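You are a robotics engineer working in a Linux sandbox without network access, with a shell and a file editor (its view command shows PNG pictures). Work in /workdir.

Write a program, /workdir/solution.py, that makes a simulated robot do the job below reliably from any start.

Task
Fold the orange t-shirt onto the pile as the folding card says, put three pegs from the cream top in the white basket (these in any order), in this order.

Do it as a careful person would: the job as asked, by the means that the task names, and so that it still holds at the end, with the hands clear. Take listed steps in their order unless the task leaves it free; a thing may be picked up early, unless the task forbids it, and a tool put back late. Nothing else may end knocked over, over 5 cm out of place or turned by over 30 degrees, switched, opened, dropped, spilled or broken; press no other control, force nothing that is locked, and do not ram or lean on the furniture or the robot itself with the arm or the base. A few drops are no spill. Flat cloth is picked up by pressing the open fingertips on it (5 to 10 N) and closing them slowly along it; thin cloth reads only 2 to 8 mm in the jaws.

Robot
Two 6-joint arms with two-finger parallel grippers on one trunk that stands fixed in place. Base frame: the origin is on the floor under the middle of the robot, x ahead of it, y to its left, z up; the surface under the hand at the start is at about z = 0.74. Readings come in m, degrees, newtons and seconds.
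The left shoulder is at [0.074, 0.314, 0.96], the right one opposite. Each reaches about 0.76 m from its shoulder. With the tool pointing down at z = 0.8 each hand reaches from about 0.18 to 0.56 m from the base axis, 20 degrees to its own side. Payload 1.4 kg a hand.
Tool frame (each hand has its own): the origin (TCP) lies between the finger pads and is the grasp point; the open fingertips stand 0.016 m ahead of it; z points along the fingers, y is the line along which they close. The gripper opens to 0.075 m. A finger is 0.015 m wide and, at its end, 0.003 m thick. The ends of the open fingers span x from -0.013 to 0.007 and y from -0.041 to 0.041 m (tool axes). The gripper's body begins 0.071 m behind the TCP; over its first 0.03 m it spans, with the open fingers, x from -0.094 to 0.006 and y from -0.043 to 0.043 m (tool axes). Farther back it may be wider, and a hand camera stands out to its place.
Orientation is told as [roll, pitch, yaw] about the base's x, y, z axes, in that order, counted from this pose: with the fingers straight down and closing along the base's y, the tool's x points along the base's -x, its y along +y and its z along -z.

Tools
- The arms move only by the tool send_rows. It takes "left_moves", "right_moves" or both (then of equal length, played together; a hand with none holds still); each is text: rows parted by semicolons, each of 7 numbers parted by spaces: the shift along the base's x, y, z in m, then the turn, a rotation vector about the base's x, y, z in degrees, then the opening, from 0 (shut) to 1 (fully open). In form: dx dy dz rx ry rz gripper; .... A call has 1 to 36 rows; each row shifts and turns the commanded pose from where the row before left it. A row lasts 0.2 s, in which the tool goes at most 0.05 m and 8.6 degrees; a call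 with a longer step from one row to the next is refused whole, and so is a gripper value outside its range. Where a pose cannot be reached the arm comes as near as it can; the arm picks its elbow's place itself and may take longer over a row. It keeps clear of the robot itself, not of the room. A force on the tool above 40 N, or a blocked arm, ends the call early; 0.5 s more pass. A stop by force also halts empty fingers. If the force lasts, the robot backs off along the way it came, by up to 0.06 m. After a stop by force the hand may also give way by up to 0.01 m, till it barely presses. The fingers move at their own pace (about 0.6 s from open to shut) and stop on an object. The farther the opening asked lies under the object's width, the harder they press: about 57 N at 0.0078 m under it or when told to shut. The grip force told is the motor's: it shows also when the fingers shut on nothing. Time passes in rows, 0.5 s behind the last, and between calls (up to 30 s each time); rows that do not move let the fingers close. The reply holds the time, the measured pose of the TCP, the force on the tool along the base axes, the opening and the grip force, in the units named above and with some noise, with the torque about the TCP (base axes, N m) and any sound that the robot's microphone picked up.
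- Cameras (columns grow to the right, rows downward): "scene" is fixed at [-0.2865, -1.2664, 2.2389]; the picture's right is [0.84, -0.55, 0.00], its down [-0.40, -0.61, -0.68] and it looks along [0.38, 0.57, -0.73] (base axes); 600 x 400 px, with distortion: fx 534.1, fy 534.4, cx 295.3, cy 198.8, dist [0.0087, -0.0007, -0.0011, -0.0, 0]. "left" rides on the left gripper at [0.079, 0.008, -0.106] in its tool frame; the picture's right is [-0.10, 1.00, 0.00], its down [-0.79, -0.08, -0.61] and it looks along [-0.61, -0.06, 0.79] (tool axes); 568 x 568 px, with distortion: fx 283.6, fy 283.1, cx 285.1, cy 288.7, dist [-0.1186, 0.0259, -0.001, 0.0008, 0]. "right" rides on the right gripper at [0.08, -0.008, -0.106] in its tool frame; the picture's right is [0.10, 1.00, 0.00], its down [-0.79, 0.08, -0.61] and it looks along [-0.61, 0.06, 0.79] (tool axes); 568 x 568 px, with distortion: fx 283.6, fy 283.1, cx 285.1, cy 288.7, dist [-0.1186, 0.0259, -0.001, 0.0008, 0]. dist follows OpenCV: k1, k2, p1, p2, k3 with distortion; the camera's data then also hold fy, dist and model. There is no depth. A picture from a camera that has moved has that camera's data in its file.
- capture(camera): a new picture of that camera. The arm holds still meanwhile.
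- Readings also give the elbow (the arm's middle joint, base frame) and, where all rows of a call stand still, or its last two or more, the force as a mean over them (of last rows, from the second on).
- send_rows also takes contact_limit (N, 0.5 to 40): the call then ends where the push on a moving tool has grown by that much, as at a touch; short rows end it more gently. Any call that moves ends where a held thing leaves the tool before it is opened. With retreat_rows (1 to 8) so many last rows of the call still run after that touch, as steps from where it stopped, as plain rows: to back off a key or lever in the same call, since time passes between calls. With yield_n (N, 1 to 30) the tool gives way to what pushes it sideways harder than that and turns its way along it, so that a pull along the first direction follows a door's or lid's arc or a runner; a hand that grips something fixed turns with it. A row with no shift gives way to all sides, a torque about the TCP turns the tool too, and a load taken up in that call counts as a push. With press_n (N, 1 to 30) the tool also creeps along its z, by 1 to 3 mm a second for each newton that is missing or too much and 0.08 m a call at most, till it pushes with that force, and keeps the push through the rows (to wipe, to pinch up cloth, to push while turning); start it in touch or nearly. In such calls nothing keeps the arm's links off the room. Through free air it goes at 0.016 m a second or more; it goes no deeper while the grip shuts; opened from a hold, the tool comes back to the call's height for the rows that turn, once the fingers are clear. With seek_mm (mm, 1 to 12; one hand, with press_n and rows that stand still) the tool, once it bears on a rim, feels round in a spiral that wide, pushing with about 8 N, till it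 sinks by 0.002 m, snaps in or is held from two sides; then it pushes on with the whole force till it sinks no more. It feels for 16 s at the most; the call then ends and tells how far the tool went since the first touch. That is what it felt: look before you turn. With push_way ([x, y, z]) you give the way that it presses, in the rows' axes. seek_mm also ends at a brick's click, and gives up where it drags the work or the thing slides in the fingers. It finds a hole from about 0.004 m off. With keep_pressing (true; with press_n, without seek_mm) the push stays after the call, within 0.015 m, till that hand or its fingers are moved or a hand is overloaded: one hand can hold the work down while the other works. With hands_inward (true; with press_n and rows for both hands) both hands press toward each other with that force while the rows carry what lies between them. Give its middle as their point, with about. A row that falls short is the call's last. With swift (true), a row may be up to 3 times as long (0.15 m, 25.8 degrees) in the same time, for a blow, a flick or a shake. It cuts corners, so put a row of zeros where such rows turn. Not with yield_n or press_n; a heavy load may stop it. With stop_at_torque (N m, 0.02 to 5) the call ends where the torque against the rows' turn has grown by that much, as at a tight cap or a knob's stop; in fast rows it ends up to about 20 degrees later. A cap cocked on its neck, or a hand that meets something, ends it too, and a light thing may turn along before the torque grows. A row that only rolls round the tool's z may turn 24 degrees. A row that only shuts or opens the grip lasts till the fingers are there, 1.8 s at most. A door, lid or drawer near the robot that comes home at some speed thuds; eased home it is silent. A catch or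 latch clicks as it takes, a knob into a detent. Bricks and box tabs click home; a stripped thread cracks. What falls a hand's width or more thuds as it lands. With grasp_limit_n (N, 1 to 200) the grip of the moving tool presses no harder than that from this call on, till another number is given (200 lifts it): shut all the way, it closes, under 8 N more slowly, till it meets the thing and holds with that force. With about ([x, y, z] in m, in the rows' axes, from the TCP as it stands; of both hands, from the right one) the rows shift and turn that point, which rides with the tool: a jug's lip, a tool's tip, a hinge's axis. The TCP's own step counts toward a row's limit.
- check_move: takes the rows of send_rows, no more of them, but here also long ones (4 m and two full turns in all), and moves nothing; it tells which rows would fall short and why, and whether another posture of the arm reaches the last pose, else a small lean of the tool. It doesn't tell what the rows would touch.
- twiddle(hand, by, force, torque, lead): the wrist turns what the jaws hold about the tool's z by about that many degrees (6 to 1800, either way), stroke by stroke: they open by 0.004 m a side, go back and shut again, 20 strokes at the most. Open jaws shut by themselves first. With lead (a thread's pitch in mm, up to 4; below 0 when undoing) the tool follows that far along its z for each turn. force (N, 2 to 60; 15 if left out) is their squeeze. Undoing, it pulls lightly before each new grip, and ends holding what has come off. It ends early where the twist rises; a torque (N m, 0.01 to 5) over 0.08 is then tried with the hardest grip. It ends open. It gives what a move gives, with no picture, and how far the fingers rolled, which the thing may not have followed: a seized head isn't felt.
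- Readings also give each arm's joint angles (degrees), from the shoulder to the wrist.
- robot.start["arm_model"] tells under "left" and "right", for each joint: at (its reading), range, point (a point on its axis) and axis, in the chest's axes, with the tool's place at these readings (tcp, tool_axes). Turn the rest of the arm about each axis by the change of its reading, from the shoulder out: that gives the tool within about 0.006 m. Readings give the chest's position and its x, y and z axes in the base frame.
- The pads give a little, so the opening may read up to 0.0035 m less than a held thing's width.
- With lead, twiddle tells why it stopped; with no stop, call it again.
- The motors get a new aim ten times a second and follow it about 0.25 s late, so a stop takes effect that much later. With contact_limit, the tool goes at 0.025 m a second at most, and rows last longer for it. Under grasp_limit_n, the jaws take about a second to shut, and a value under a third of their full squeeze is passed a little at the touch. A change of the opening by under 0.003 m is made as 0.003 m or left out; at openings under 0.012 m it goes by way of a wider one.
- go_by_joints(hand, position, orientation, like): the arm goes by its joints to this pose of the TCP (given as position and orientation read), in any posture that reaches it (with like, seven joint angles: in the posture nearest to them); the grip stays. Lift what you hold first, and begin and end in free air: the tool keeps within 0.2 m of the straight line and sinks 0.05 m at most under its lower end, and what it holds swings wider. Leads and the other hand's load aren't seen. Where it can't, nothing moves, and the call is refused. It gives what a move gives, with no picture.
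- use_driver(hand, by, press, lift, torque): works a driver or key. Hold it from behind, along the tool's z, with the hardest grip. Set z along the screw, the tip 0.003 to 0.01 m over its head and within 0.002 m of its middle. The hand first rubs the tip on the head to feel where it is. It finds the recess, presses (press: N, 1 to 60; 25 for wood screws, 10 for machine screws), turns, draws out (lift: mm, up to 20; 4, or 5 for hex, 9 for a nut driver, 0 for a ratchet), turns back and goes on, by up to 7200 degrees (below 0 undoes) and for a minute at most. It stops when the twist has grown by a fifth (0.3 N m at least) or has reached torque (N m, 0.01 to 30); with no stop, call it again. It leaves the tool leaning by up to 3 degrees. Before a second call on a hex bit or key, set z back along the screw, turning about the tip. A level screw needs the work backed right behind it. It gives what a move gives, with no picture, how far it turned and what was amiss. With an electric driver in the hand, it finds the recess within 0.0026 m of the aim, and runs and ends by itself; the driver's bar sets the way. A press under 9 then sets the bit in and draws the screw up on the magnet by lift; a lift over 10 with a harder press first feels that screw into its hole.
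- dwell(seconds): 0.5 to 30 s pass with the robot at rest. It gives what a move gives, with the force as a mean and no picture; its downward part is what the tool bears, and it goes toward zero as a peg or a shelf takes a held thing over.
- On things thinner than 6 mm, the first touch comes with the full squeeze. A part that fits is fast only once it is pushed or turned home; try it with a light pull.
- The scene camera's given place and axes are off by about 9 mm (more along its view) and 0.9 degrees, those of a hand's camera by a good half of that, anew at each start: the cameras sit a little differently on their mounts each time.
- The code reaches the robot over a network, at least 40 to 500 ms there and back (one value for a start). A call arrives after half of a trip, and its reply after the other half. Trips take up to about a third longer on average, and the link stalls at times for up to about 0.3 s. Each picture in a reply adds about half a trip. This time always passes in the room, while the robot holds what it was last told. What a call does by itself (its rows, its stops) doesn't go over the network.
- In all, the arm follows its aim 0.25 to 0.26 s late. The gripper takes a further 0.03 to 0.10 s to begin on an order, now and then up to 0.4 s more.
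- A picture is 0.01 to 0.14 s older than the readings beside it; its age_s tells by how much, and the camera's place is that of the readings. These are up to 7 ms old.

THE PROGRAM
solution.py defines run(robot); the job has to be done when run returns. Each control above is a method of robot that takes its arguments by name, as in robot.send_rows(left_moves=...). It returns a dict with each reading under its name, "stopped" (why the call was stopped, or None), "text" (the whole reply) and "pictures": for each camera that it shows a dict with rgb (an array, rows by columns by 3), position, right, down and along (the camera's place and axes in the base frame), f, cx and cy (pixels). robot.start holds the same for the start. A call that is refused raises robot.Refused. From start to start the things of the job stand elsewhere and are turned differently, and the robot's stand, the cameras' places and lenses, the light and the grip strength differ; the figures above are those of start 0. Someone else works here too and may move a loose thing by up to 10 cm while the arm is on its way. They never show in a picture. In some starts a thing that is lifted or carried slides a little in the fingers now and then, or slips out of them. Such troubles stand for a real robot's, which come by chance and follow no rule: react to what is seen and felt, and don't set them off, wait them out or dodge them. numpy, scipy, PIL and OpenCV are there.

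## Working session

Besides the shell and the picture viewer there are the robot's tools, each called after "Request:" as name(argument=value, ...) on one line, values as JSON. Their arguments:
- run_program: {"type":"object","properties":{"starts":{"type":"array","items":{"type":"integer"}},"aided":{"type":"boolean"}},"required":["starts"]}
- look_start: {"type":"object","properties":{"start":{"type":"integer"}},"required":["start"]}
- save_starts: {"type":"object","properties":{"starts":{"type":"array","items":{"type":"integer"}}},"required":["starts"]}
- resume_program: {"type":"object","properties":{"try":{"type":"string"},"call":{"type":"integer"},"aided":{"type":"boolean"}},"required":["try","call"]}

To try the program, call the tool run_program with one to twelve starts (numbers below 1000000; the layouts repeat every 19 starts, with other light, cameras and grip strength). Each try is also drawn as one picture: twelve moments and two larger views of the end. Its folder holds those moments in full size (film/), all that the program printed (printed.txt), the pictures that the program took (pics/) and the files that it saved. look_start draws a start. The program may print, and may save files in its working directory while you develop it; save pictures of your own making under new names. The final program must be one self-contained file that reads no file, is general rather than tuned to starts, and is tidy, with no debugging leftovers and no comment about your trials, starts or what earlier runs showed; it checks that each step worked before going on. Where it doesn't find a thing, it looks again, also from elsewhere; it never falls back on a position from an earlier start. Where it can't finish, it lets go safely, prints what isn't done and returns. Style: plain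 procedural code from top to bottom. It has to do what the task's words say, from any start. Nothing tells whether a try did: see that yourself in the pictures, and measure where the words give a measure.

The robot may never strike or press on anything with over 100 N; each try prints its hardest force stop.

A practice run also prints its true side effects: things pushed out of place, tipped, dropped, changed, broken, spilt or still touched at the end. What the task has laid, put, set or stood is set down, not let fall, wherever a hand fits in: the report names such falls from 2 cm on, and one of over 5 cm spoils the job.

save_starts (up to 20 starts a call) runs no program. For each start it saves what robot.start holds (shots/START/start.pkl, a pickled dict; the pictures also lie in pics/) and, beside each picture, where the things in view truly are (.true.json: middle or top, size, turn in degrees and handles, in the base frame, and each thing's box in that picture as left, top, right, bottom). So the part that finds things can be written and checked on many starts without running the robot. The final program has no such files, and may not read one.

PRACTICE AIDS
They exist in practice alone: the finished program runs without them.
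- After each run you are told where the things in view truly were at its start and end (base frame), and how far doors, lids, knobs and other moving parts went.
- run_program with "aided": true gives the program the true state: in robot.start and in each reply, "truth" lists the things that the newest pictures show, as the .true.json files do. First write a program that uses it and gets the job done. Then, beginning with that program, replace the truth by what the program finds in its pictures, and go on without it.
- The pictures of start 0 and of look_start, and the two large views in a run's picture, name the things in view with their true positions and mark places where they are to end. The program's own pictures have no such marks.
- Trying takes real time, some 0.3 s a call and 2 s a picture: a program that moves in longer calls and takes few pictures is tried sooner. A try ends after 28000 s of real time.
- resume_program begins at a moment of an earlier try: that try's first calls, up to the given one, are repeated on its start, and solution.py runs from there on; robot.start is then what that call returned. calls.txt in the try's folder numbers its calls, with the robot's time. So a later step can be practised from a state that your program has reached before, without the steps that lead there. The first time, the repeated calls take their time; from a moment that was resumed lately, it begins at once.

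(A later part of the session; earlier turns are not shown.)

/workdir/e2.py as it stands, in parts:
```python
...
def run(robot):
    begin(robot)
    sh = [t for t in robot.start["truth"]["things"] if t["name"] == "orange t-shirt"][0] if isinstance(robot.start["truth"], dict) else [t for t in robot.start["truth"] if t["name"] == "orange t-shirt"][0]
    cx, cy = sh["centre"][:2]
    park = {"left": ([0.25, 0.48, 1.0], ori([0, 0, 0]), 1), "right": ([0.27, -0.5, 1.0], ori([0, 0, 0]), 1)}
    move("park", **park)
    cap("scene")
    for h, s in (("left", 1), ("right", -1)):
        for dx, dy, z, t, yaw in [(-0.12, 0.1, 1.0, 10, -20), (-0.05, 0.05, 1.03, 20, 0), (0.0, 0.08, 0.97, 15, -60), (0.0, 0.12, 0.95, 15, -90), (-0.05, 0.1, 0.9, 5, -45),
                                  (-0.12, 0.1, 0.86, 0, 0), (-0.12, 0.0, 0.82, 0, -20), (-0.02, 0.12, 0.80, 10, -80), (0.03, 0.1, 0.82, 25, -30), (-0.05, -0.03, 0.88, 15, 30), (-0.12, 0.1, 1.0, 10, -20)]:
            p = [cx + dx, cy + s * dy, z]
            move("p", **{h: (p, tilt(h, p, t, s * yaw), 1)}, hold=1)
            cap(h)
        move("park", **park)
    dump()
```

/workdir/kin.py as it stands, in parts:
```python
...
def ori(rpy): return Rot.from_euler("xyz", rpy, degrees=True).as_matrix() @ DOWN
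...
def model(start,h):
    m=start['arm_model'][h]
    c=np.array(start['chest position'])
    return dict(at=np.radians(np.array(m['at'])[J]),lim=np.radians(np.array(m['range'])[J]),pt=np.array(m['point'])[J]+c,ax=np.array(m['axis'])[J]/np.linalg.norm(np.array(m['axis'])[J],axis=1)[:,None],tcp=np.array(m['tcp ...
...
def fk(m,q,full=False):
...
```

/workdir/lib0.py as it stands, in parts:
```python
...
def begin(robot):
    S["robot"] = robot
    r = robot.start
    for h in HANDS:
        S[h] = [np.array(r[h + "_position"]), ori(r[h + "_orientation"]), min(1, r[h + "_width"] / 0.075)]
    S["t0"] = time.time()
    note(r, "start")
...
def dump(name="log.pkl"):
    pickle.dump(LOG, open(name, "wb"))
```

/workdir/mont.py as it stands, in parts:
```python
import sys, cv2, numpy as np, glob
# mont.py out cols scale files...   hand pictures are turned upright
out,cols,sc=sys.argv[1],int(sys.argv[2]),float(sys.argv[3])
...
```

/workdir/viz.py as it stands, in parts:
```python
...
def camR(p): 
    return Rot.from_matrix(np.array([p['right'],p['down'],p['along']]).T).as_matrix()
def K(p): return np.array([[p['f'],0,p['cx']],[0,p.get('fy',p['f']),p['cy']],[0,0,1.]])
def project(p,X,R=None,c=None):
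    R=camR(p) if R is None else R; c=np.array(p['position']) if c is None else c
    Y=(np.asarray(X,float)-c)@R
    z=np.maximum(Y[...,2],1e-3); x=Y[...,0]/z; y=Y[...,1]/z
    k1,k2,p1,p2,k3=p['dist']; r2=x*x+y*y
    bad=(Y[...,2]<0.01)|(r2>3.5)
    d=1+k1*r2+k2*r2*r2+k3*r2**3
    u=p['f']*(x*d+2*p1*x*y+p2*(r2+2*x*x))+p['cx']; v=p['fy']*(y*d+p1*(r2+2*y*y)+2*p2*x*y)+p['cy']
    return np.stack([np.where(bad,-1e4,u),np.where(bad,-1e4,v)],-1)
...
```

View /workdir/v/a.png

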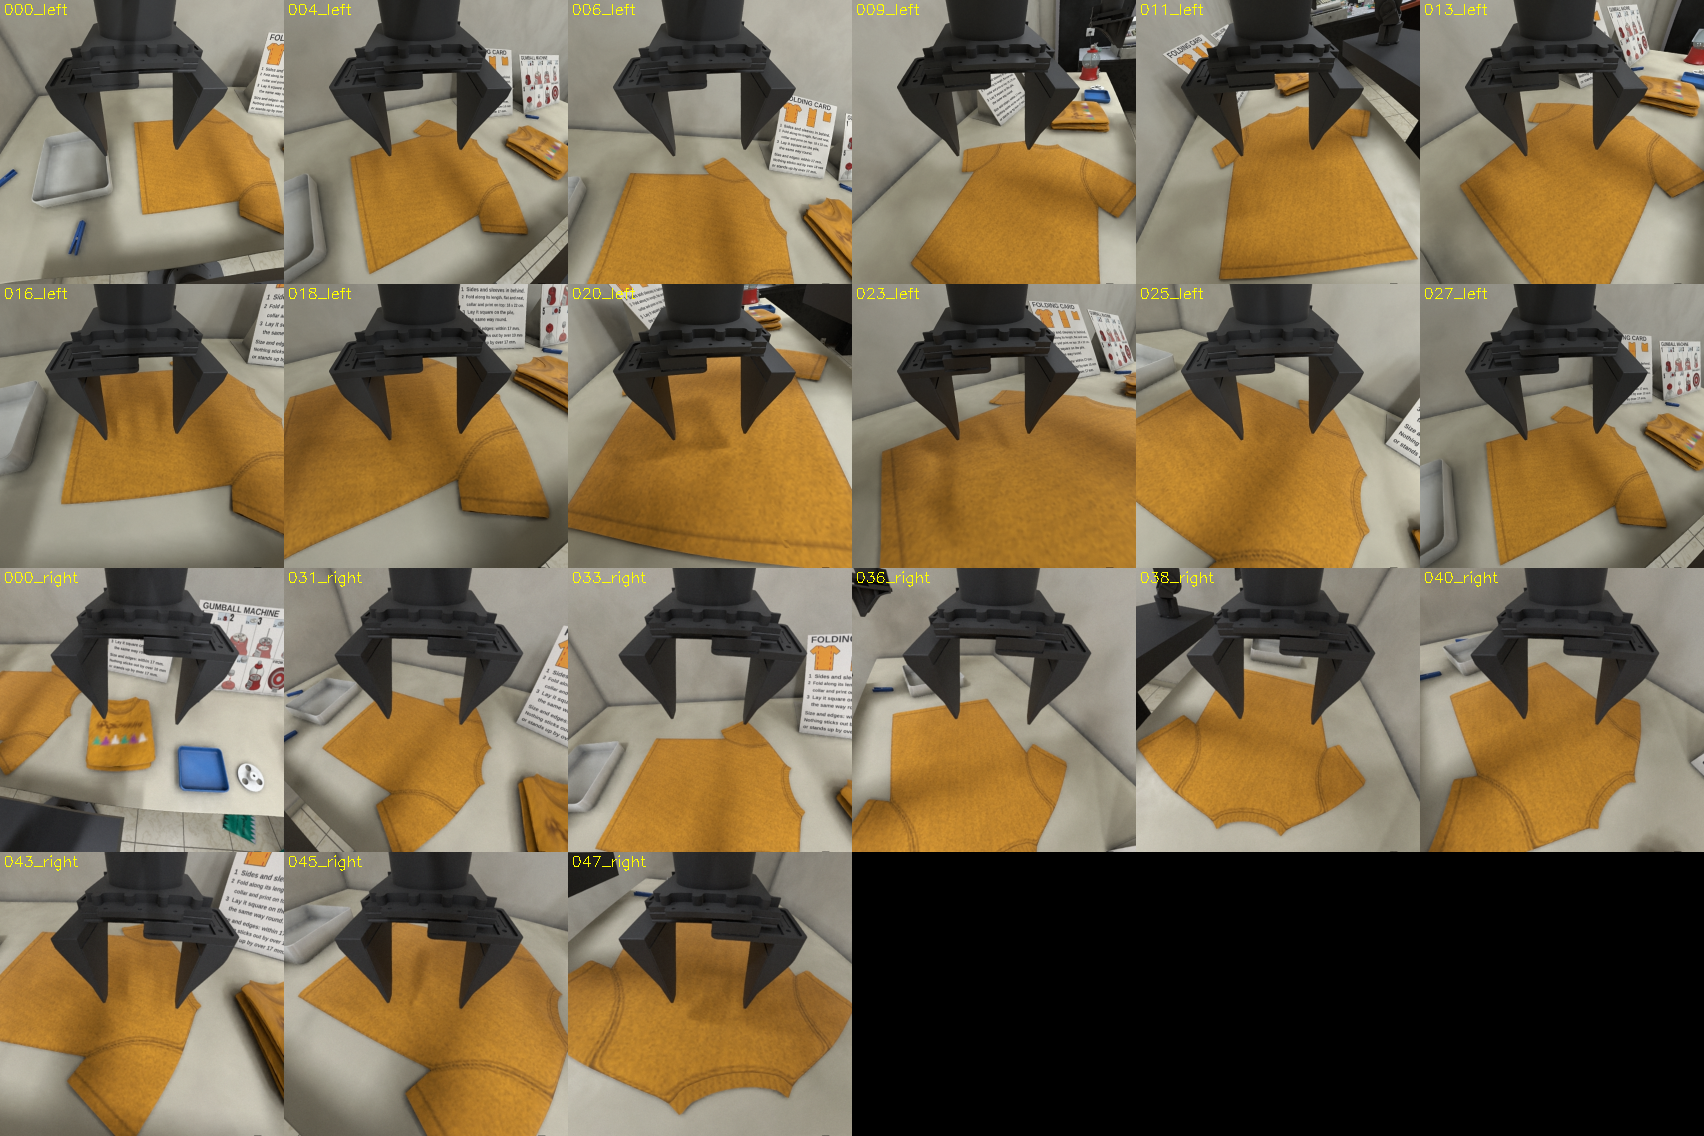

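```bash
cd /workdir; cat >> viz.py <<'EOF'
def orangeness(rgb):
    f=cv2.GaussianBlur(rgb.astype(np.float32),(0,0),0.7)
    return (f[...,0]-f[...,2])/(f[...,0]+f[...,2]+12),f
def edge_points(p,step=2):
    o,f=orangeness(p['rgb'])
    m=((o>0.40)&(f[...,1]>0.45*f[...,0])&(f[...,0]>50)).astype(np.uint8)
    m=cv2.morphologyEx(m,cv2.MORPH_OPEN,np.ones((3,3),np.uint8))
    cs,_=cv2.findContours(m,cv2.RETR_EXTERNAL,cv2.CHAIN_APPROX_NONE)
    g=cv2.GaussianBlur(m.astype(np.float32),(0,0),1.5)
    gx=cv2.Sobel(g,cv2.CV_32F,1,0);gy=cv2.Sobel(g,cv2.CV_32F,0,1)
    P=np.vstack([c[::step,0] for c in cs if len(c)>40]); H,W=m.shape
    P=P[(P[:,0]>6)&(P[:,0]<W-7)&(P[:,1]>6)&(P[:,1]<H-7)]
    n=-np.stack([gx[P[:,1],P[:,0]],gy[P[:,1],P[:,0]]],1); n/=np.linalg.norm(n,axis=1)[:,None]+1e-9
    ts=np.arange(-4,5.1,0.5)
    Q=(P[:,None]+n[:,None]*ts[None,:,None]).astype(np.float32)
    prof=cv2.remap(f,Q[...,0],Q[...,1],cv2.INTER_LINEAR)
    ins=prof[:,:2].mean(1); out=prof[:,-2:].mean(1)
    ok=(out[:,1]>0.75*ins[:,1])&(out[:,2]>ins[:,2]+25)
    b=(prof[...,2]-ins[:,None,2])/(out[:,None,2]-ins[:,None,2]+1e-6)
    t=ts[0]-0.25+0.5*np.clip(1-b,0,1).sum(1)
    return (P+n*t[:,None])[ok]
def rays(p,uv):
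    x=cv2.undistortPointsIter(np.asarray(uv,np.float64).reshape(-1,1,2),K(p),np.array(p['dist'],float),None,None,(3,30,1e-9))[:,0]
    return np.c_[x,np.ones(len(x))]
def hit(r,R,c,z):
    d=r@R.T
    return c[:2]+d[:,:2]*((z-c[2])/np.minimum(d[:,2],-0.02))[:,None]
def polydist(P,poly):
    a=poly;b=np.roll(poly,-1,0);e=b-a
    w=P[:,None]-a[None]
    t=np.clip((w*e).sum(-1)/(e*e).sum(-1),0,1)
    d=w-t[...,None]*e
    n=np.linalg.norm(d,axis=-1);k=n.argmin(1);i=np.arange(len(P))
    return n[i,k]*np.sign(e[k,1]*w[i,k,0]-e[k,0]*w[i,k,1])
EOF
cat > fit1.py <<'EOF'
from viz import *
from kin import *
from scipy.optimize import least_squares
half=np.array([[0,0.1665],[0.246,0.1665],[0.252,0.168],[0.238,0.205],[0.347,0.2525],[0.385,0.19],[0.408,0.143],[0.435,0.062],[0.446,0.052],[0.432,0.035],[0.426,0.0]])
half=np.array([[0,0.1665],[0.258,0.1665],[0.245,0.200],[0.347,0.2525],[0.400,0.143],[0.432,0.062],[0.445,0.052],[0.430,0.03],[0.427,0.0]])
def full(h): return np.vstack([h,(h*[1,-1])[-2::-1]])
def frame(T):
    c=np.array(T['own_corners'])[:,:2]; o=(c[0]+c[1])/2; u=(c[2]+c[3])/2-o; u/=np.linalg.norm(u)
    v=(c[0]-c[1])+(c[3]-c[2]); v/=np.linalg.norm(v); u2=np.array([v[1],-v[0]]); u=u2*np.sign(u2@u)
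    return o,np.array([u,[-u[1],u[0]]])
views=[]
for run in ['004_start0','004_start38','004_start3','004_start22']:
    L=pickle.load(open(f'runs/{run}/log.pkl','rb'))
    T=[t for t in L[0][1]['truth'] if t['name']=='orange t-shirt'][0]
    o,A=frame(T)
    for i,(tag,r,c) in enumerate(L):
        if tag.startswith('cap'):
            for cam,p in r['pictures'].items():
                uv=edge_points(p,3)
                views.append(dict(run=run,cam=cam,p=p,r=rays(p,uv),o=o,A=A,read=L[i-1][1],start=L[0][1],x=np.zeros(6),cmd=c))
def pts(v,x):
    R=Rot.from_rotvec(x[:3]).as_matrix()@camR(v['p']); c=v['p']['position']+x[3:]
    P=hit(v['r'],R,c,0.742)
    return (P-v['o'])@v['A'].T, np.linalg.norm(np.c_[P-c[:2],P[:,0]*0+c[2]-0.742],axis=1)
for it in range(3):
    poly=full(half)
    for v in views:
        for sc in ([0.03,0.01,0.003] if it==0 else [0.002]):
            P,d=pts(v,v['x']); keep=np.abs(polydist(P,poly))<(0.09 if sc>0.02 else sc*4)
            def f(x):
                P,d=pts(v,x); e=polydist(P[keep],poly)*0.3/d[keep]
                return np.r_[e/np.sqrt(1+(e/sc)**2)/0.001,x[:3]/0.05,x[3:]/0.02]
            v['x']=least_squares(f,v['x'],x_scale=0.01).x
        P,d=pts(v,v['x']); e=polydist(P,poly); v['in']=np.abs(e)<0.006; v['rms']=np.median(np.abs(e[v['in']]))
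    allP=np.vstack([pts(v,v['x'])[0][v['in']&(pts(v,v['x'])[1]<0.45)] for v in views if v['cam']!='scene'])
    h0=half.copy()
    def g(h):
        e=polydist(allP[::3],full(h.reshape(-1,2))); return np.r_[e/np.sqrt(1+(e/0.002)**2),(h-h0.ravel())*0.3,(h[[0,1,6,7,-1]]-[0,0.1665,0.347,0.2525,0])*[100,100,3,3,100]]
    half=least_squares(g,half.ravel()).x.reshape(-1,2)
print(np.round(half,4).tolist())
im=np.full((560,500,3),255,np.uint8)
for q in allP: cv2.circle(im,(int(q[0]*1000+20),int(q[1]*1000+280)),0,(0,0,0))
for q in full(half): cv2.circle(im,(int(q[0]*1000+20),int(q[1]*1000+280)),3,(0,0,255))
cv2.imwrite('v/a.png',im)
pickle.dump(views,open('views.pkl','wb'))
np.set_printoptions(precision=1,suppress=True,linewidth=200)
for v in views:
    if v['run'] not in('004_start3','004_start38'): continue
    x=v['x']
    if v['cam']=='scene': print(v['run'],'scene',np.degrees(x[:3]),x[3:]*1000,v['rms']); continue
    h=v['cam'];Rt=ori(v['read'][h+'_orientation']);t=np.array(v['read'][h+'_position'])
    dt=v['p']['position']+x[3:]+Rot.from_rotvec(x[:3]).apply(t-v['p']['position'])-t
    print(h[0],v['in'].sum(),'%.1f'%(v['rms']*1000),'rot tool',np.degrees(Rt.T@x[:3]),'tcp base',dt*1000,'q',np.round(np.array(v['read'][h+'_joint angles'])[J]))
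EOF
time python3 fit1.py
```

```text
[[-0.0, 0.1665], [0.261, 0.1651], [0.2446, 0.2013], [0.3407, 0.2561], [0.3974, 0.1521], [0.4312, 0.066], [0.4423, 0.0527], [0.4308, 0.032], [0.4266, 0.0]]
004_start38 scene [ 0.1 -0.8  2. ] [19.3  1.  12. ] 0.0028312799682386784
l 251 0.5 rot tool [-5.1  1.4  2.2] tcp base [  6.2   5.8 -10. ] q [41. 28. 63. 77. 89. 21.]
l 220 0.2 rot tool [-8.2  5.   1.4] tcp base [ -0.6  20.  -47.6] q [39. 47. 24. 78. 89. 39.]
l 221 0.2 rot tool [-7.6  4.8  1.3] tcp base [  1.4  17.7 -47.7] q [39. 48. 26. 76. 89. 36.]
l 232 0.5 rot tool [-4.2 -1.4  1.9] tcp base [ 6.2 -2.8  7.8] q [38. 40. 47. 78. 88.  5.]
l 274 0.5 rot tool [-5.5 -1.5  1.7] tcp base [  6.2  10.8 -12.6] q [40. 34. 67. 70. 89. 51.]
l 213 0.4 rot tool [-2.9 -5.3  2.4] tcp base [12.7 17.1 -9.9] q [ 47.  21.  95.  61.  93. 103.]
l 312 0.4 rot tool [-3.5 -5.   2.3] tcp base [ 15.9  21.3 -10.1] q [56. 42. 71. 62. 93. 93.]
l 253 0.5 rot tool [-5.3  2.4  1.8] tcp base [ 7.8  4.4 -6.4] q [38. 40. 81. 47. 88. 15.]
l 191 0.6 rot tool [-6.8 -0.4  0.7] tcp base [ 11.1   3.2 -12.2] q [34. 32. 94. 25. 90. 60.]
l 270 0.3 rot tool [-1.8 -5.3  2.5] tcp base [  7.9  17.9 -14.6] q [ 48.  32.  80.  46.  97. 116.]
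l 304 0.6 rot tool [-5.3 -2.3  1.9] tcp base [  5.8   9.1 -16.5] q [40. 11. 82. 69. 90. 61.]
r 334 0.4 rot tool [ 0.7 -3.4  0.8] tcp base [-5.1 11.7  2.7] q [22.  7. 92. 71. 89.  2.]
r 219 0.2 rot tool [-0.7 -3.2  0.1] tcp base [-1.4  9.   2.4] q [23. 17. 73. 70. 89. 22.]
r 257 0.2 rot tool [ 2.6 -1.9  0.7] tcp base [-7.   9.6  4.9] q [ 23.  27.  71.  66.  90. -36.]
r 363 0.2 rot tool [ 2.9 -0.5  0.5] tcp base [-6.   7.   6.5] q [ 21.  23.  87.  57.  91. -69.]
r 292 0.3 rot tool [ 2.2 -2.6  0.8] tcp base [-4.6  8.5  3.9] q [ 22.  28.  86.  60.  91. -24.]
r 327 0.3 rot tool [-0.3 -3.7  1. ] tcp base [-2.1 11.2  1.3] q [ 21.  24. 105.  53.  91.  19.]
r 318 0.3 rot tool [-0.  -3.5  1.3] tcp base [-3.1  9.2 -0.2] q [36. 35. 94. 50. 90. 17.]
r 254 0.2 rot tool [ 3.  -1.1  1. ] tcp base [-6.   4.4  6.7] q [ 20.  35. 103.  33.  92. -59.]
r 184 0.2 rot tool [ 0.6 -2.7  0.4] tcp base [-0.8  6.7  6.6] q [ 17.  35. 100.  23.  90. -14.]
r 224 0.4 rot tool [-2.7 -4.   1.1] tcp base [-4.7  7.7  0.1] q [29. 31. 91. 44. 89. 59.]
r 338 0.4 rot tool [ 0.6 -3.5  0.8] tcp base [-5.  13.3  2.1] q [23.  9. 91. 70. 89.  4.]
004_start3 scene [ 0.7 -0.4  0.5] [  5.7 -17.3 -14.2] 0.0007966005750391762
l 320 0.4 rot tool [-1.8 -2.2 -1. ] tcp base [-10.   -3.3   5.9] q [32. 16. 82. 73. 89. 11.]
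l 225 0.3 rot tool [-0.8 -2.4 -0.2] tcp base [-9.3 -4.   2.6] q [31. 26. 60. 73. 89. 30.]
l 271 0.3 rot tool [-2.8 -0.2 -0.8] tcp base [-9.8 -1.6  8.1] q [ 31.  37.  55.  72.  90. -29.]
l 398 0.3 rot tool [-1.9  1.  -0.6] tcp base [-3.1  3.5 10.9] q [ 29.  30.  76.  61.  91. -61.]
l 301 0.3 rot tool [-2.8 -1.  -1.1] tcp base [-6.5  2.   9. ] q [ 30.  35.  76.  64.  91. -16.]
l 285 0.2 rot tool [-1.3 -2.8 -1.6] tcp base [-5.8 -4.3  7.1] q [30. 30. 96. 56. 91. 29.]
l 304 0.3 rot tool [-1.4 -2.8 -1.6] tcp base [-6.2 -1.5  4.3] q [43. 44. 78. 56. 90. 24.]
l 331 0.2 rot tool [-2.4  0.6 -0.9] tcp base [-3.   5.9 11.4] q [ 29.  40.  94.  37.  92. -50.]
l 178 0.1 rot tool [-1.3 -1.3 -0.6] tcp base [-4.4  3.6  5.3] q [25. 40. 91. 27. 90. -7.]
l 237 0.4 rot tool [ 1.2 -3.9 -1.2] tcp base [-9.9 -4.   1.7] q [36. 40. 78. 49. 89. 66.]
l 336 0.4 rot tool [-1.8 -2.3 -1.1] tcp base [-10.2  -4.4   5.4] q [32. 17. 80. 72. 89. 13.]
r 257 0.5 rot tool [ 0.8 -2.3 -1.2] tcp base [-8.4  0.  -6. ] q [34. 18. 79. 73. 89. 13.]
r 222 0.3 rot tool [-0.1 -1.3 -0.4] tcp base [-4.1 -3.5 -6.7] q [33. 28. 59. 73. 89. 32.]
r 255 0.7 rot tool [ 0.8 -1.1 -0.1] tcp base [-7.9 -3.7 -3.3] q [ 32.  39.  51.  74.  90. -27.]
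r 317 0.6 rot tool [ 0.4 -0.7 -0.4] tcp base [-0.6 -0.3 -5.5] q [ 31.  32.  73.  62.  91. -59.]
r 303 0.6 rot tool [ 1.9 -1.9 -1.1] tcp base [-6.1 -1.2 -0.7] q [ 32.  37.  72.  65.  90. -14.]
r 249 0.3 rot tool [ 1.3 -2.1 -1. ] tcp base [-2.   2.3 -1.2] q [32. 32. 94. 56. 90. 31.]
r 280 0.2 rot tool [ 0.7 -2.1 -0.9] tcp base [-3.3 -1.5 -0.7] q [45. 47. 74. 58. 90. 26.]
r 267 0.3 rot tool [ 0.8  1.1 -0.6] tcp base [0.4 2.3 0.3] q [ 31.  42.  91.  39.  91. -48.]
r 172 0.3 rot tool [ 0.2 -1.1  0.2] tcp base [ 4.7 -1.4 -8.1] q [26. 42. 90. 27. 90. -5.]
r 271 0.4 rot tool [-0.5 -1.5 -0.3] tcp base [-6.7 -4.5 -1.6] q [38. 42. 74. 50. 89. 68.]
r 252 0.4 rot tool [ 0.8 -2.3 -1. ] tcp base [-9.1  0.8 -6. ] q [34. 19. 78. 73. 89. 15.]
real	1m2.783s
user	1m8.175s
sys	0m1.184s
```

View /workdir/v/a.png

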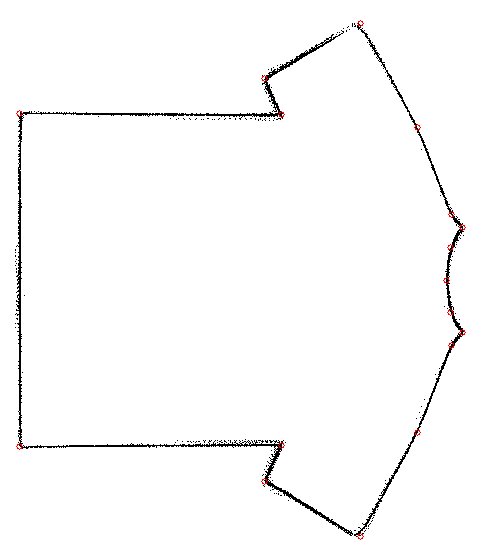

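```bash
cd /workdir
cat > fit2.py <<'EOF'
from viz import *
from kin import *
from scipy.optimize import least_squares
np.set_printoptions(precision=1,suppress=True,linewidth=200)
half=np.array([[-0.0, 0.1665], [0.261, 0.1651], [0.2446, 0.2013], [0.3407, 0.2561], [0.3974, 0.1521], [0.4312, 0.066], [0.4423, 0.0527], [0.4308, 0.032], [0.4266, 0.0]])
poly=np.vstack([half,(half*[1,-1])[-2::-1]])
views=pickle.load(open('views.pkl','rb'))
def grav(m,q):
    p,R,P,A=fk(m,q,True)
    ms=[((P[1]+P[2])/2,1.0,1),((P[2]+P[3])/2,1.0,2),(P[3],0.4,2),(P[4],0.4,3),(P[5]+R[:,2]*0.04,0.8,5)]
    return np.array([sum(np.cross(c-P[j],[0,0,-9.81*w])@A[j] for c,w,k in ms if k>=j) for j in range(6)])
for run in ['004_start0','004_start38','004_start3','004_start22']:
  for h in ('left','right'):
    V=[v for v in views if v['run']==run and v['cam']==h]
    m=model(V[0]['start'],h)
    prev=None
    for v in V:
        v['q']=np.radians(np.array(v['read'][h+'_joint angles'])[J]); v['g']=grav(m,v['q'])
        v['pr']=fk(m,v['q'])
        Rt=ori(v['read'][h+'_orientation']);t=np.array(v['read'][h+'_position'])
        v['Rm']=Rt.T@camR(v['p']); v['cm']=Rt.T@(v['p']['position']-t); v['Rt']=Rt;v['t']=t
        v['s']=np.sign(v['q']-prev) if prev is not None else np.zeros(6); prev=v['q']
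    def pose(v,x):
        p,R=fk(m,v['q']+x[:6]+x[12:18]*v['g']+x[18:24]*v['s'])
        D=R@v['pr'][1].T; Rt=D@v['Rt']; t=v['t']+p-v['pr'][0]
        return Rt@Rot.from_rotvec(x[6:9]).as_matrix()@v['Rm'], t+Rt@(v['cm']+x[9:12])
    def res(v,x):
        R,c=pose(v,x);P=hit(v['r'][v['in']][::3],R,c,0.742);d=np.linalg.norm(np.c_[P-c[:2],P[:,0]*0+c[2]-0.742],axis=1)
        return polydist((P-v['o'])@v['A'].T,poly)*0.3/d
    for name,sg,sb in (('offs',1e-6,1e-6),('grav',0.01,1e-6),('grav+bl',0.01,0.01)):
        sig=np.r_[[0.05]*6,[0.01]*3,[0.004]*3,[sg]*6,[sb]*6]
        def f(y):
            e=np.concatenate([res(v,y*sig) for v in V]); return np.r_[e/np.sqrt(1+(e/0.01)**2)/0.003,y]
        y=least_squares(f,np.zeros(24),max_nfev=15).x; x=y*sig
        print(run,h[0],name,'rms',np.array([np.sqrt(np.mean(res(v,x)**2))*1000 for v in V]).mean().round(2),'off',np.degrees(x[:6]),'mount',np.degrees(x[6:9]),x[9:12]*1000,*(['g',np.degrees(x[13:18])*10] if sg>1e-4 else []),*(['bl',np.degrees(x[18:])*10] if sb>1e-4 else []))
EOF
time python3 fit2.py
```

```text
004_start0 l offs rms 10.87 off [ 0.3  4.2 -5.2  6.   4.  -1.7] mount [-0.3  0.5 -0.1] [-5.2 -2.   4. ]
004_start0 l grav rms 10.31 off [ 0.6  5.7 -4.8  5.6  4.3 -1.2] mount [ 0.2  0.5 -0.2] [-5.   0.9  8.2] g [-2.  -0.4 13.9 -0.9  0. ]
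004_start0 l grav+bl rms 9.85 off [ 0.4  5.7 -5.3  5.5  4.  -1.6] mount [-0.1  0.4 -0. ] [-3.1  1.   7.5] g [-2.1  0.9  9.1 -3.9  0. ] bl [-4.3 -2.8 -4.1 -1.6 -4.1  1.2]
004_start0 r offs rms 2.17 off [ 0.7 -1.5  2.7 -3.9  0.5  1.4] mount [-0.2 -0.7 -0.3] [4.1 9.3 9. ]
004_start0 r grav rms 1.79 off [ 0.5 -6.3  3.9 -3.8  0.3  1.3] mount [-0.  -0.3 -0.4] [ 0.4 10.2 17.6] g [ 2.9  0.   6.2 -3.9 -0. ]
004_start0 r grav+bl rms 1.64 off [ 0.6 -6.   4.  -4.   0.5  1.4] mount [-0.2 -0.1 -0.3] [ 0.7  9.8 16.3] g [ 2.6  0.1  4.  -4.1  0. ] bl [-1.7 -0.8 -0.9 -0.5 -0.6 -2.1]
004_start38 l offs rms 10.11 off [ 0.3  3.8 -4.6  5.4  4.  -1.4] mount [ 0. -0.  0.] [-11.1  -3.8   0.1]
004_start38 l grav rms 9.35 off [ 0.6  6.5 -3.4  5.4  4.4 -0.9] mount [ 0.9 -0.1 -0.2] [-10.7   0.9   2.7] g [-2.4 -3.4 15.4 -2.8  0. ]
004_start38 l grav+bl rms 9.25 off [ 0.4  6.3 -4.9  5.5  4.  -1.4] mount [ 0.5 -0.3 -0.1] [-8.9  0.9  1.9] g [-2.1 -0.9  8.5 -4.9  0. ] bl [-4.2 -2.  -2.6 -1.4 -4.6  1.2]
004_start38 r offs rms 2.01 off [ 0.5 -1.7  2.9 -3.9  0.3  1.5] mount [ 0.2 -0.3 -0.2] [ 1.9  4.6 -4.9]
004_start38 r grav rms 1.65 off [ 0.2 -6.3  3.6 -4.1 -0.1  1.3] mount [ 0.6  0.1 -0.2] [-1.6  6.1  2.4] g [ 2.7  1.4  5.2 -3.1 -0. ]
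004_start38 r grav+bl rms 1.47 off [ 0.4 -5.5  3.4 -4.4  0.1  1.4] mount [ 0.3  0.1 -0.2] [-0.5  5.7 -0.1] g [ 2.3  1.7  3.1 -2.9 -0. ] bl [-1.7 -1.  -1.1 -0.9 -0.7 -2.5]
004_start3 l offs rms 1.8 off [ 0.8 -0.3  1.  -1.8  2.   1.8] mount [ 0.2 -0.2 -0.1] [  7.8   0.6 -10. ]
004_start3 l grav rms 1.61 off [ 0.6 -3.5  1.3 -2.5  1.7  1.7] mount [-0.1 -0.   0.1] [ 5.8 -1.2 -5.4] g [ 1.6  2.1  5.4 -8.4 -0. ]
004_start3 l grav+bl rms 1.41 off [ 0.5 -3.1  0.9 -2.8  1.7  1.7] mount [-0.2  0.   0.1] [ 7.6 -1.9 -7.1] g [ 1.3  3.1  3.8 -4.4  0. ] bl [-2.1 -0.5 -0.4 -0.  -0.8 -1.7]
004_start3 r offs rms 2.05 off [ 0.8  1.  -1.2  0.7  1.1 -0. ] mount [-0.2 -1.1  0.1] [ 4.3 -1.6  0.2]
004_start3 r grav rms 1.83 off [ 0.9 -0.1  0.  -0.2  1.3  0.2] mount [-0.3 -1.   0.1] [ 3.9 -2.4  3.9] g [-0.  -0.3 12.3 -5.5 -0. ]
004_start3 r grav+bl rms 1.62 off [ 0.9  0.3  0.6 -0.5  1.3  0.1] mount [-0.4 -0.9  0.1] [ 4.5 -2.   3.3] g [-0.5 -0.7 10.6 -2.5 -0. ] bl [-1.4 -0.9 -0.8  0.7 -0.7 -0.6]
004_start22 l offs rms 1.93 off [ 0.9 -0.5  1.2 -1.7  1.7  2.4] mount [-0.1 -0.7  0. ] [  4.4  -1.3 -10.3]
004_start22 l grav rms 1.68 off [ 0.7 -4.5  2.2 -2.4  1.4  2.4] mount [-0.5 -0.4  0.1] [ 1.5 -3.5 -3.9] g [ 2.1  1.6  7.1 -7.9  0. ]
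004_start22 l grav+bl rms 1.51 off [ 0.6 -4.3  1.9 -2.7  1.4  2.3] mount [-0.6 -0.3  0.1] [ 2.4 -3.7 -4.6] g [ 1.8  2.4  6.3 -5.6 -0. ] bl [-1.6 -0.1 -0.3 -0.3  0.1 -3. ]
004_start22 r offs rms 2.06 off [ 0.7  1.1 -1.4  0.9  1.  -0.5] mount [-0.7 -0.5  0.1] [ 0.1 -3.8  3.4]
004_start22 r grav rms 1.88 off [ 0.9  0.7 -0.6  0.   1.1 -0.3] mount [-0.8 -0.5  0.1] [ 0.1 -4.7  6. ] g [-0.4  0.1 10.6 -3.7  0. ]
004_start22 r grav+bl rms 1.67 off [ 0.9  1.2 -0.7 -0.2  1.2 -0.3] mount [-0.8 -0.4  0.1] [ 1.5 -4.1  5.3] g [-0.8  0.3  8.6 -1.1 -0. ] bl [-1.2 -0.7 -1.  -0.4 -1.3  0.1]
real	0m47.750s
user	1m12.028s
sys	0m0.220s
```

```bash
cd /workdir; cat > fit3.py <<'EOF'
from kin import *
np.set_printoptions(precision=2,suppress=True,linewidth=200)
for run,h in [('004_start0','right'),('004_start3','left'),('004_start3','right'),('004_start22','left'),('004_start38','right')]:
    L=pickle.load(open(f'runs/{run}/log.pkl','rb')); m=model(L[0][1],h)
    E=[];T=[];D=[];prev=None
    for tag,r,c in L:
        if tag!='p': continue
        q=np.radians(np.array(r[h+'_joint angles'])[J])
        if prev is not None and np.abs(q-prev).max()<0.02: continue
        p,R,P,A=fk(m,q,True); Jm=np.vstack([np.cross(A,p-P).T,A.T])
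        e=np.r_[c[h][0]-r[h+'_position'],Rot.from_matrix(c[h][1]@ori(r[h+'_orientation']).T).as_rotvec()]
        if prev is not None: E.append(np.linalg.solve(Jm,e)); T.append(Jm.T@np.r_[r[h+'_force'],r[h+'_moment']]); D.append(q-prev)
        prev=q
    E=np.array(E);T=np.array(T);D=np.array(D)
    print(run,h,'k',np.array([np.polyfit(E[:,j],T[:,j],1)[0] for j in range(6)]),'corr',np.array([np.corrcoef(E[:,j],T[:,j])[0,1] for j in range(6)]))
    if run=='004_start3' and h=='left':
        print(np.c_[np.degrees(D),np.degrees(E),T].round(1))
EOF
python3 fit3.py
```

```text
004_start0 right k [-22.2    2.03 -67.53  21.39  -4.84   1.2 ] corr [-0.33  0.08 -0.81  0.25 -0.39  0.21]
004_start3 left k [-33.75   4.49 -93.02  39.12  -6.05   0.63] corr [-0.45  0.17 -0.87  0.45 -0.44  0.11]
[[ -1.   11.  -21.3   0.1  -0.1  18.5  -0.1   0.9  -1.1   0.    0.1   1.2   0.3   1.3   2.3   1.7  -0.   -0.2]
 [ -0.3  10.1  -5.4  -1.1   1.4 -58.6  -0.1   1.5   0.4  -0.7   0.6  -0.7  -0.3  -0.7  -0.6  -0.2   0.1  -0. ]
 [ -1.7  -6.8  21.3 -11.5   0.8 -31.8  -0.4  -1.7   0.7  -0.8   0.5  -1.    0.5  -0.5  -1.9  -1.5  -0.2  -0.2]
 [  0.9   4.9  -0.7   3.    0.1  44.8   0.2   1.1  -0.7   0.6  -0.8   0.9   0.2   0.5   1.6   1.3  -0.    0.1]
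 [  0.1  -4.6  19.9  -7.6  -0.4  45.1   0.3  -1.6   0.9  -1.   -0.6   0.9  -0.4  -0.1  -1.4  -1.2   0.3  -0. ]
 [ 13.4  14.4 -17.2   0.3  -0.3  -5.2  -0.2   1.4  -1.3   0.6  -0.3  -0.8  -0.4   0.6   1.6   1.1   0.2  -0.1]
 [-14.5  -4.1  15.7 -19.    1.3 -74.3   0.1  -1.4   0.1  -0.5  -0.7  -0.9   0.   -0.1  -1.4  -1.2  -0.   -0.1]
 [ -4.3   0.   -2.7 -10.7  -1.7  43.5  -0.2  -1.5  -0.9  -0.9   0.4   1.    0.3   0.7   0.5   0.2  -0.1  -0. ]
 [ 11.8  -0.1 -13.9  22.2  -0.7  72.5   0.5  -1.8  -0.7   0.9  -0.6   1.3  -0.2   0.7   0.   -0.4   0.2  -0. ]
 [ -4.1 -23.1   2.6  23.7   0.2 -52.7   0.   -0.9   0.5   0.8   0.4  -0.8  -0.2  -0.3  -1.1  -0.9  -0.    0.1]
 [-69.8 -12.3  14.8   7.5   0.3 -50.    0.    0.2  -0.2   0.2   0.3  -0.6  -0.3   0.5   0.9   0.4   0.    0.1]]
004_start3 right k [-13.24  12.51 -59.54  46.06  -7.21  -2.59] corr [-0.25  0.39 -0.85  0.66 -0.56 -0.41]
004_start22 left k [-10.85   7.23 -40.68  18.77  -3.08   0.01] corr [-0.32  0.25 -0.51  0.31 -0.41  0.  ]
004_start38 right k [-29.47  -0.06 -62.74  12.07  -7.3    2.4 ] corr [-0.52 -0.   -0.78  0.15 -0.45  0.39]
```

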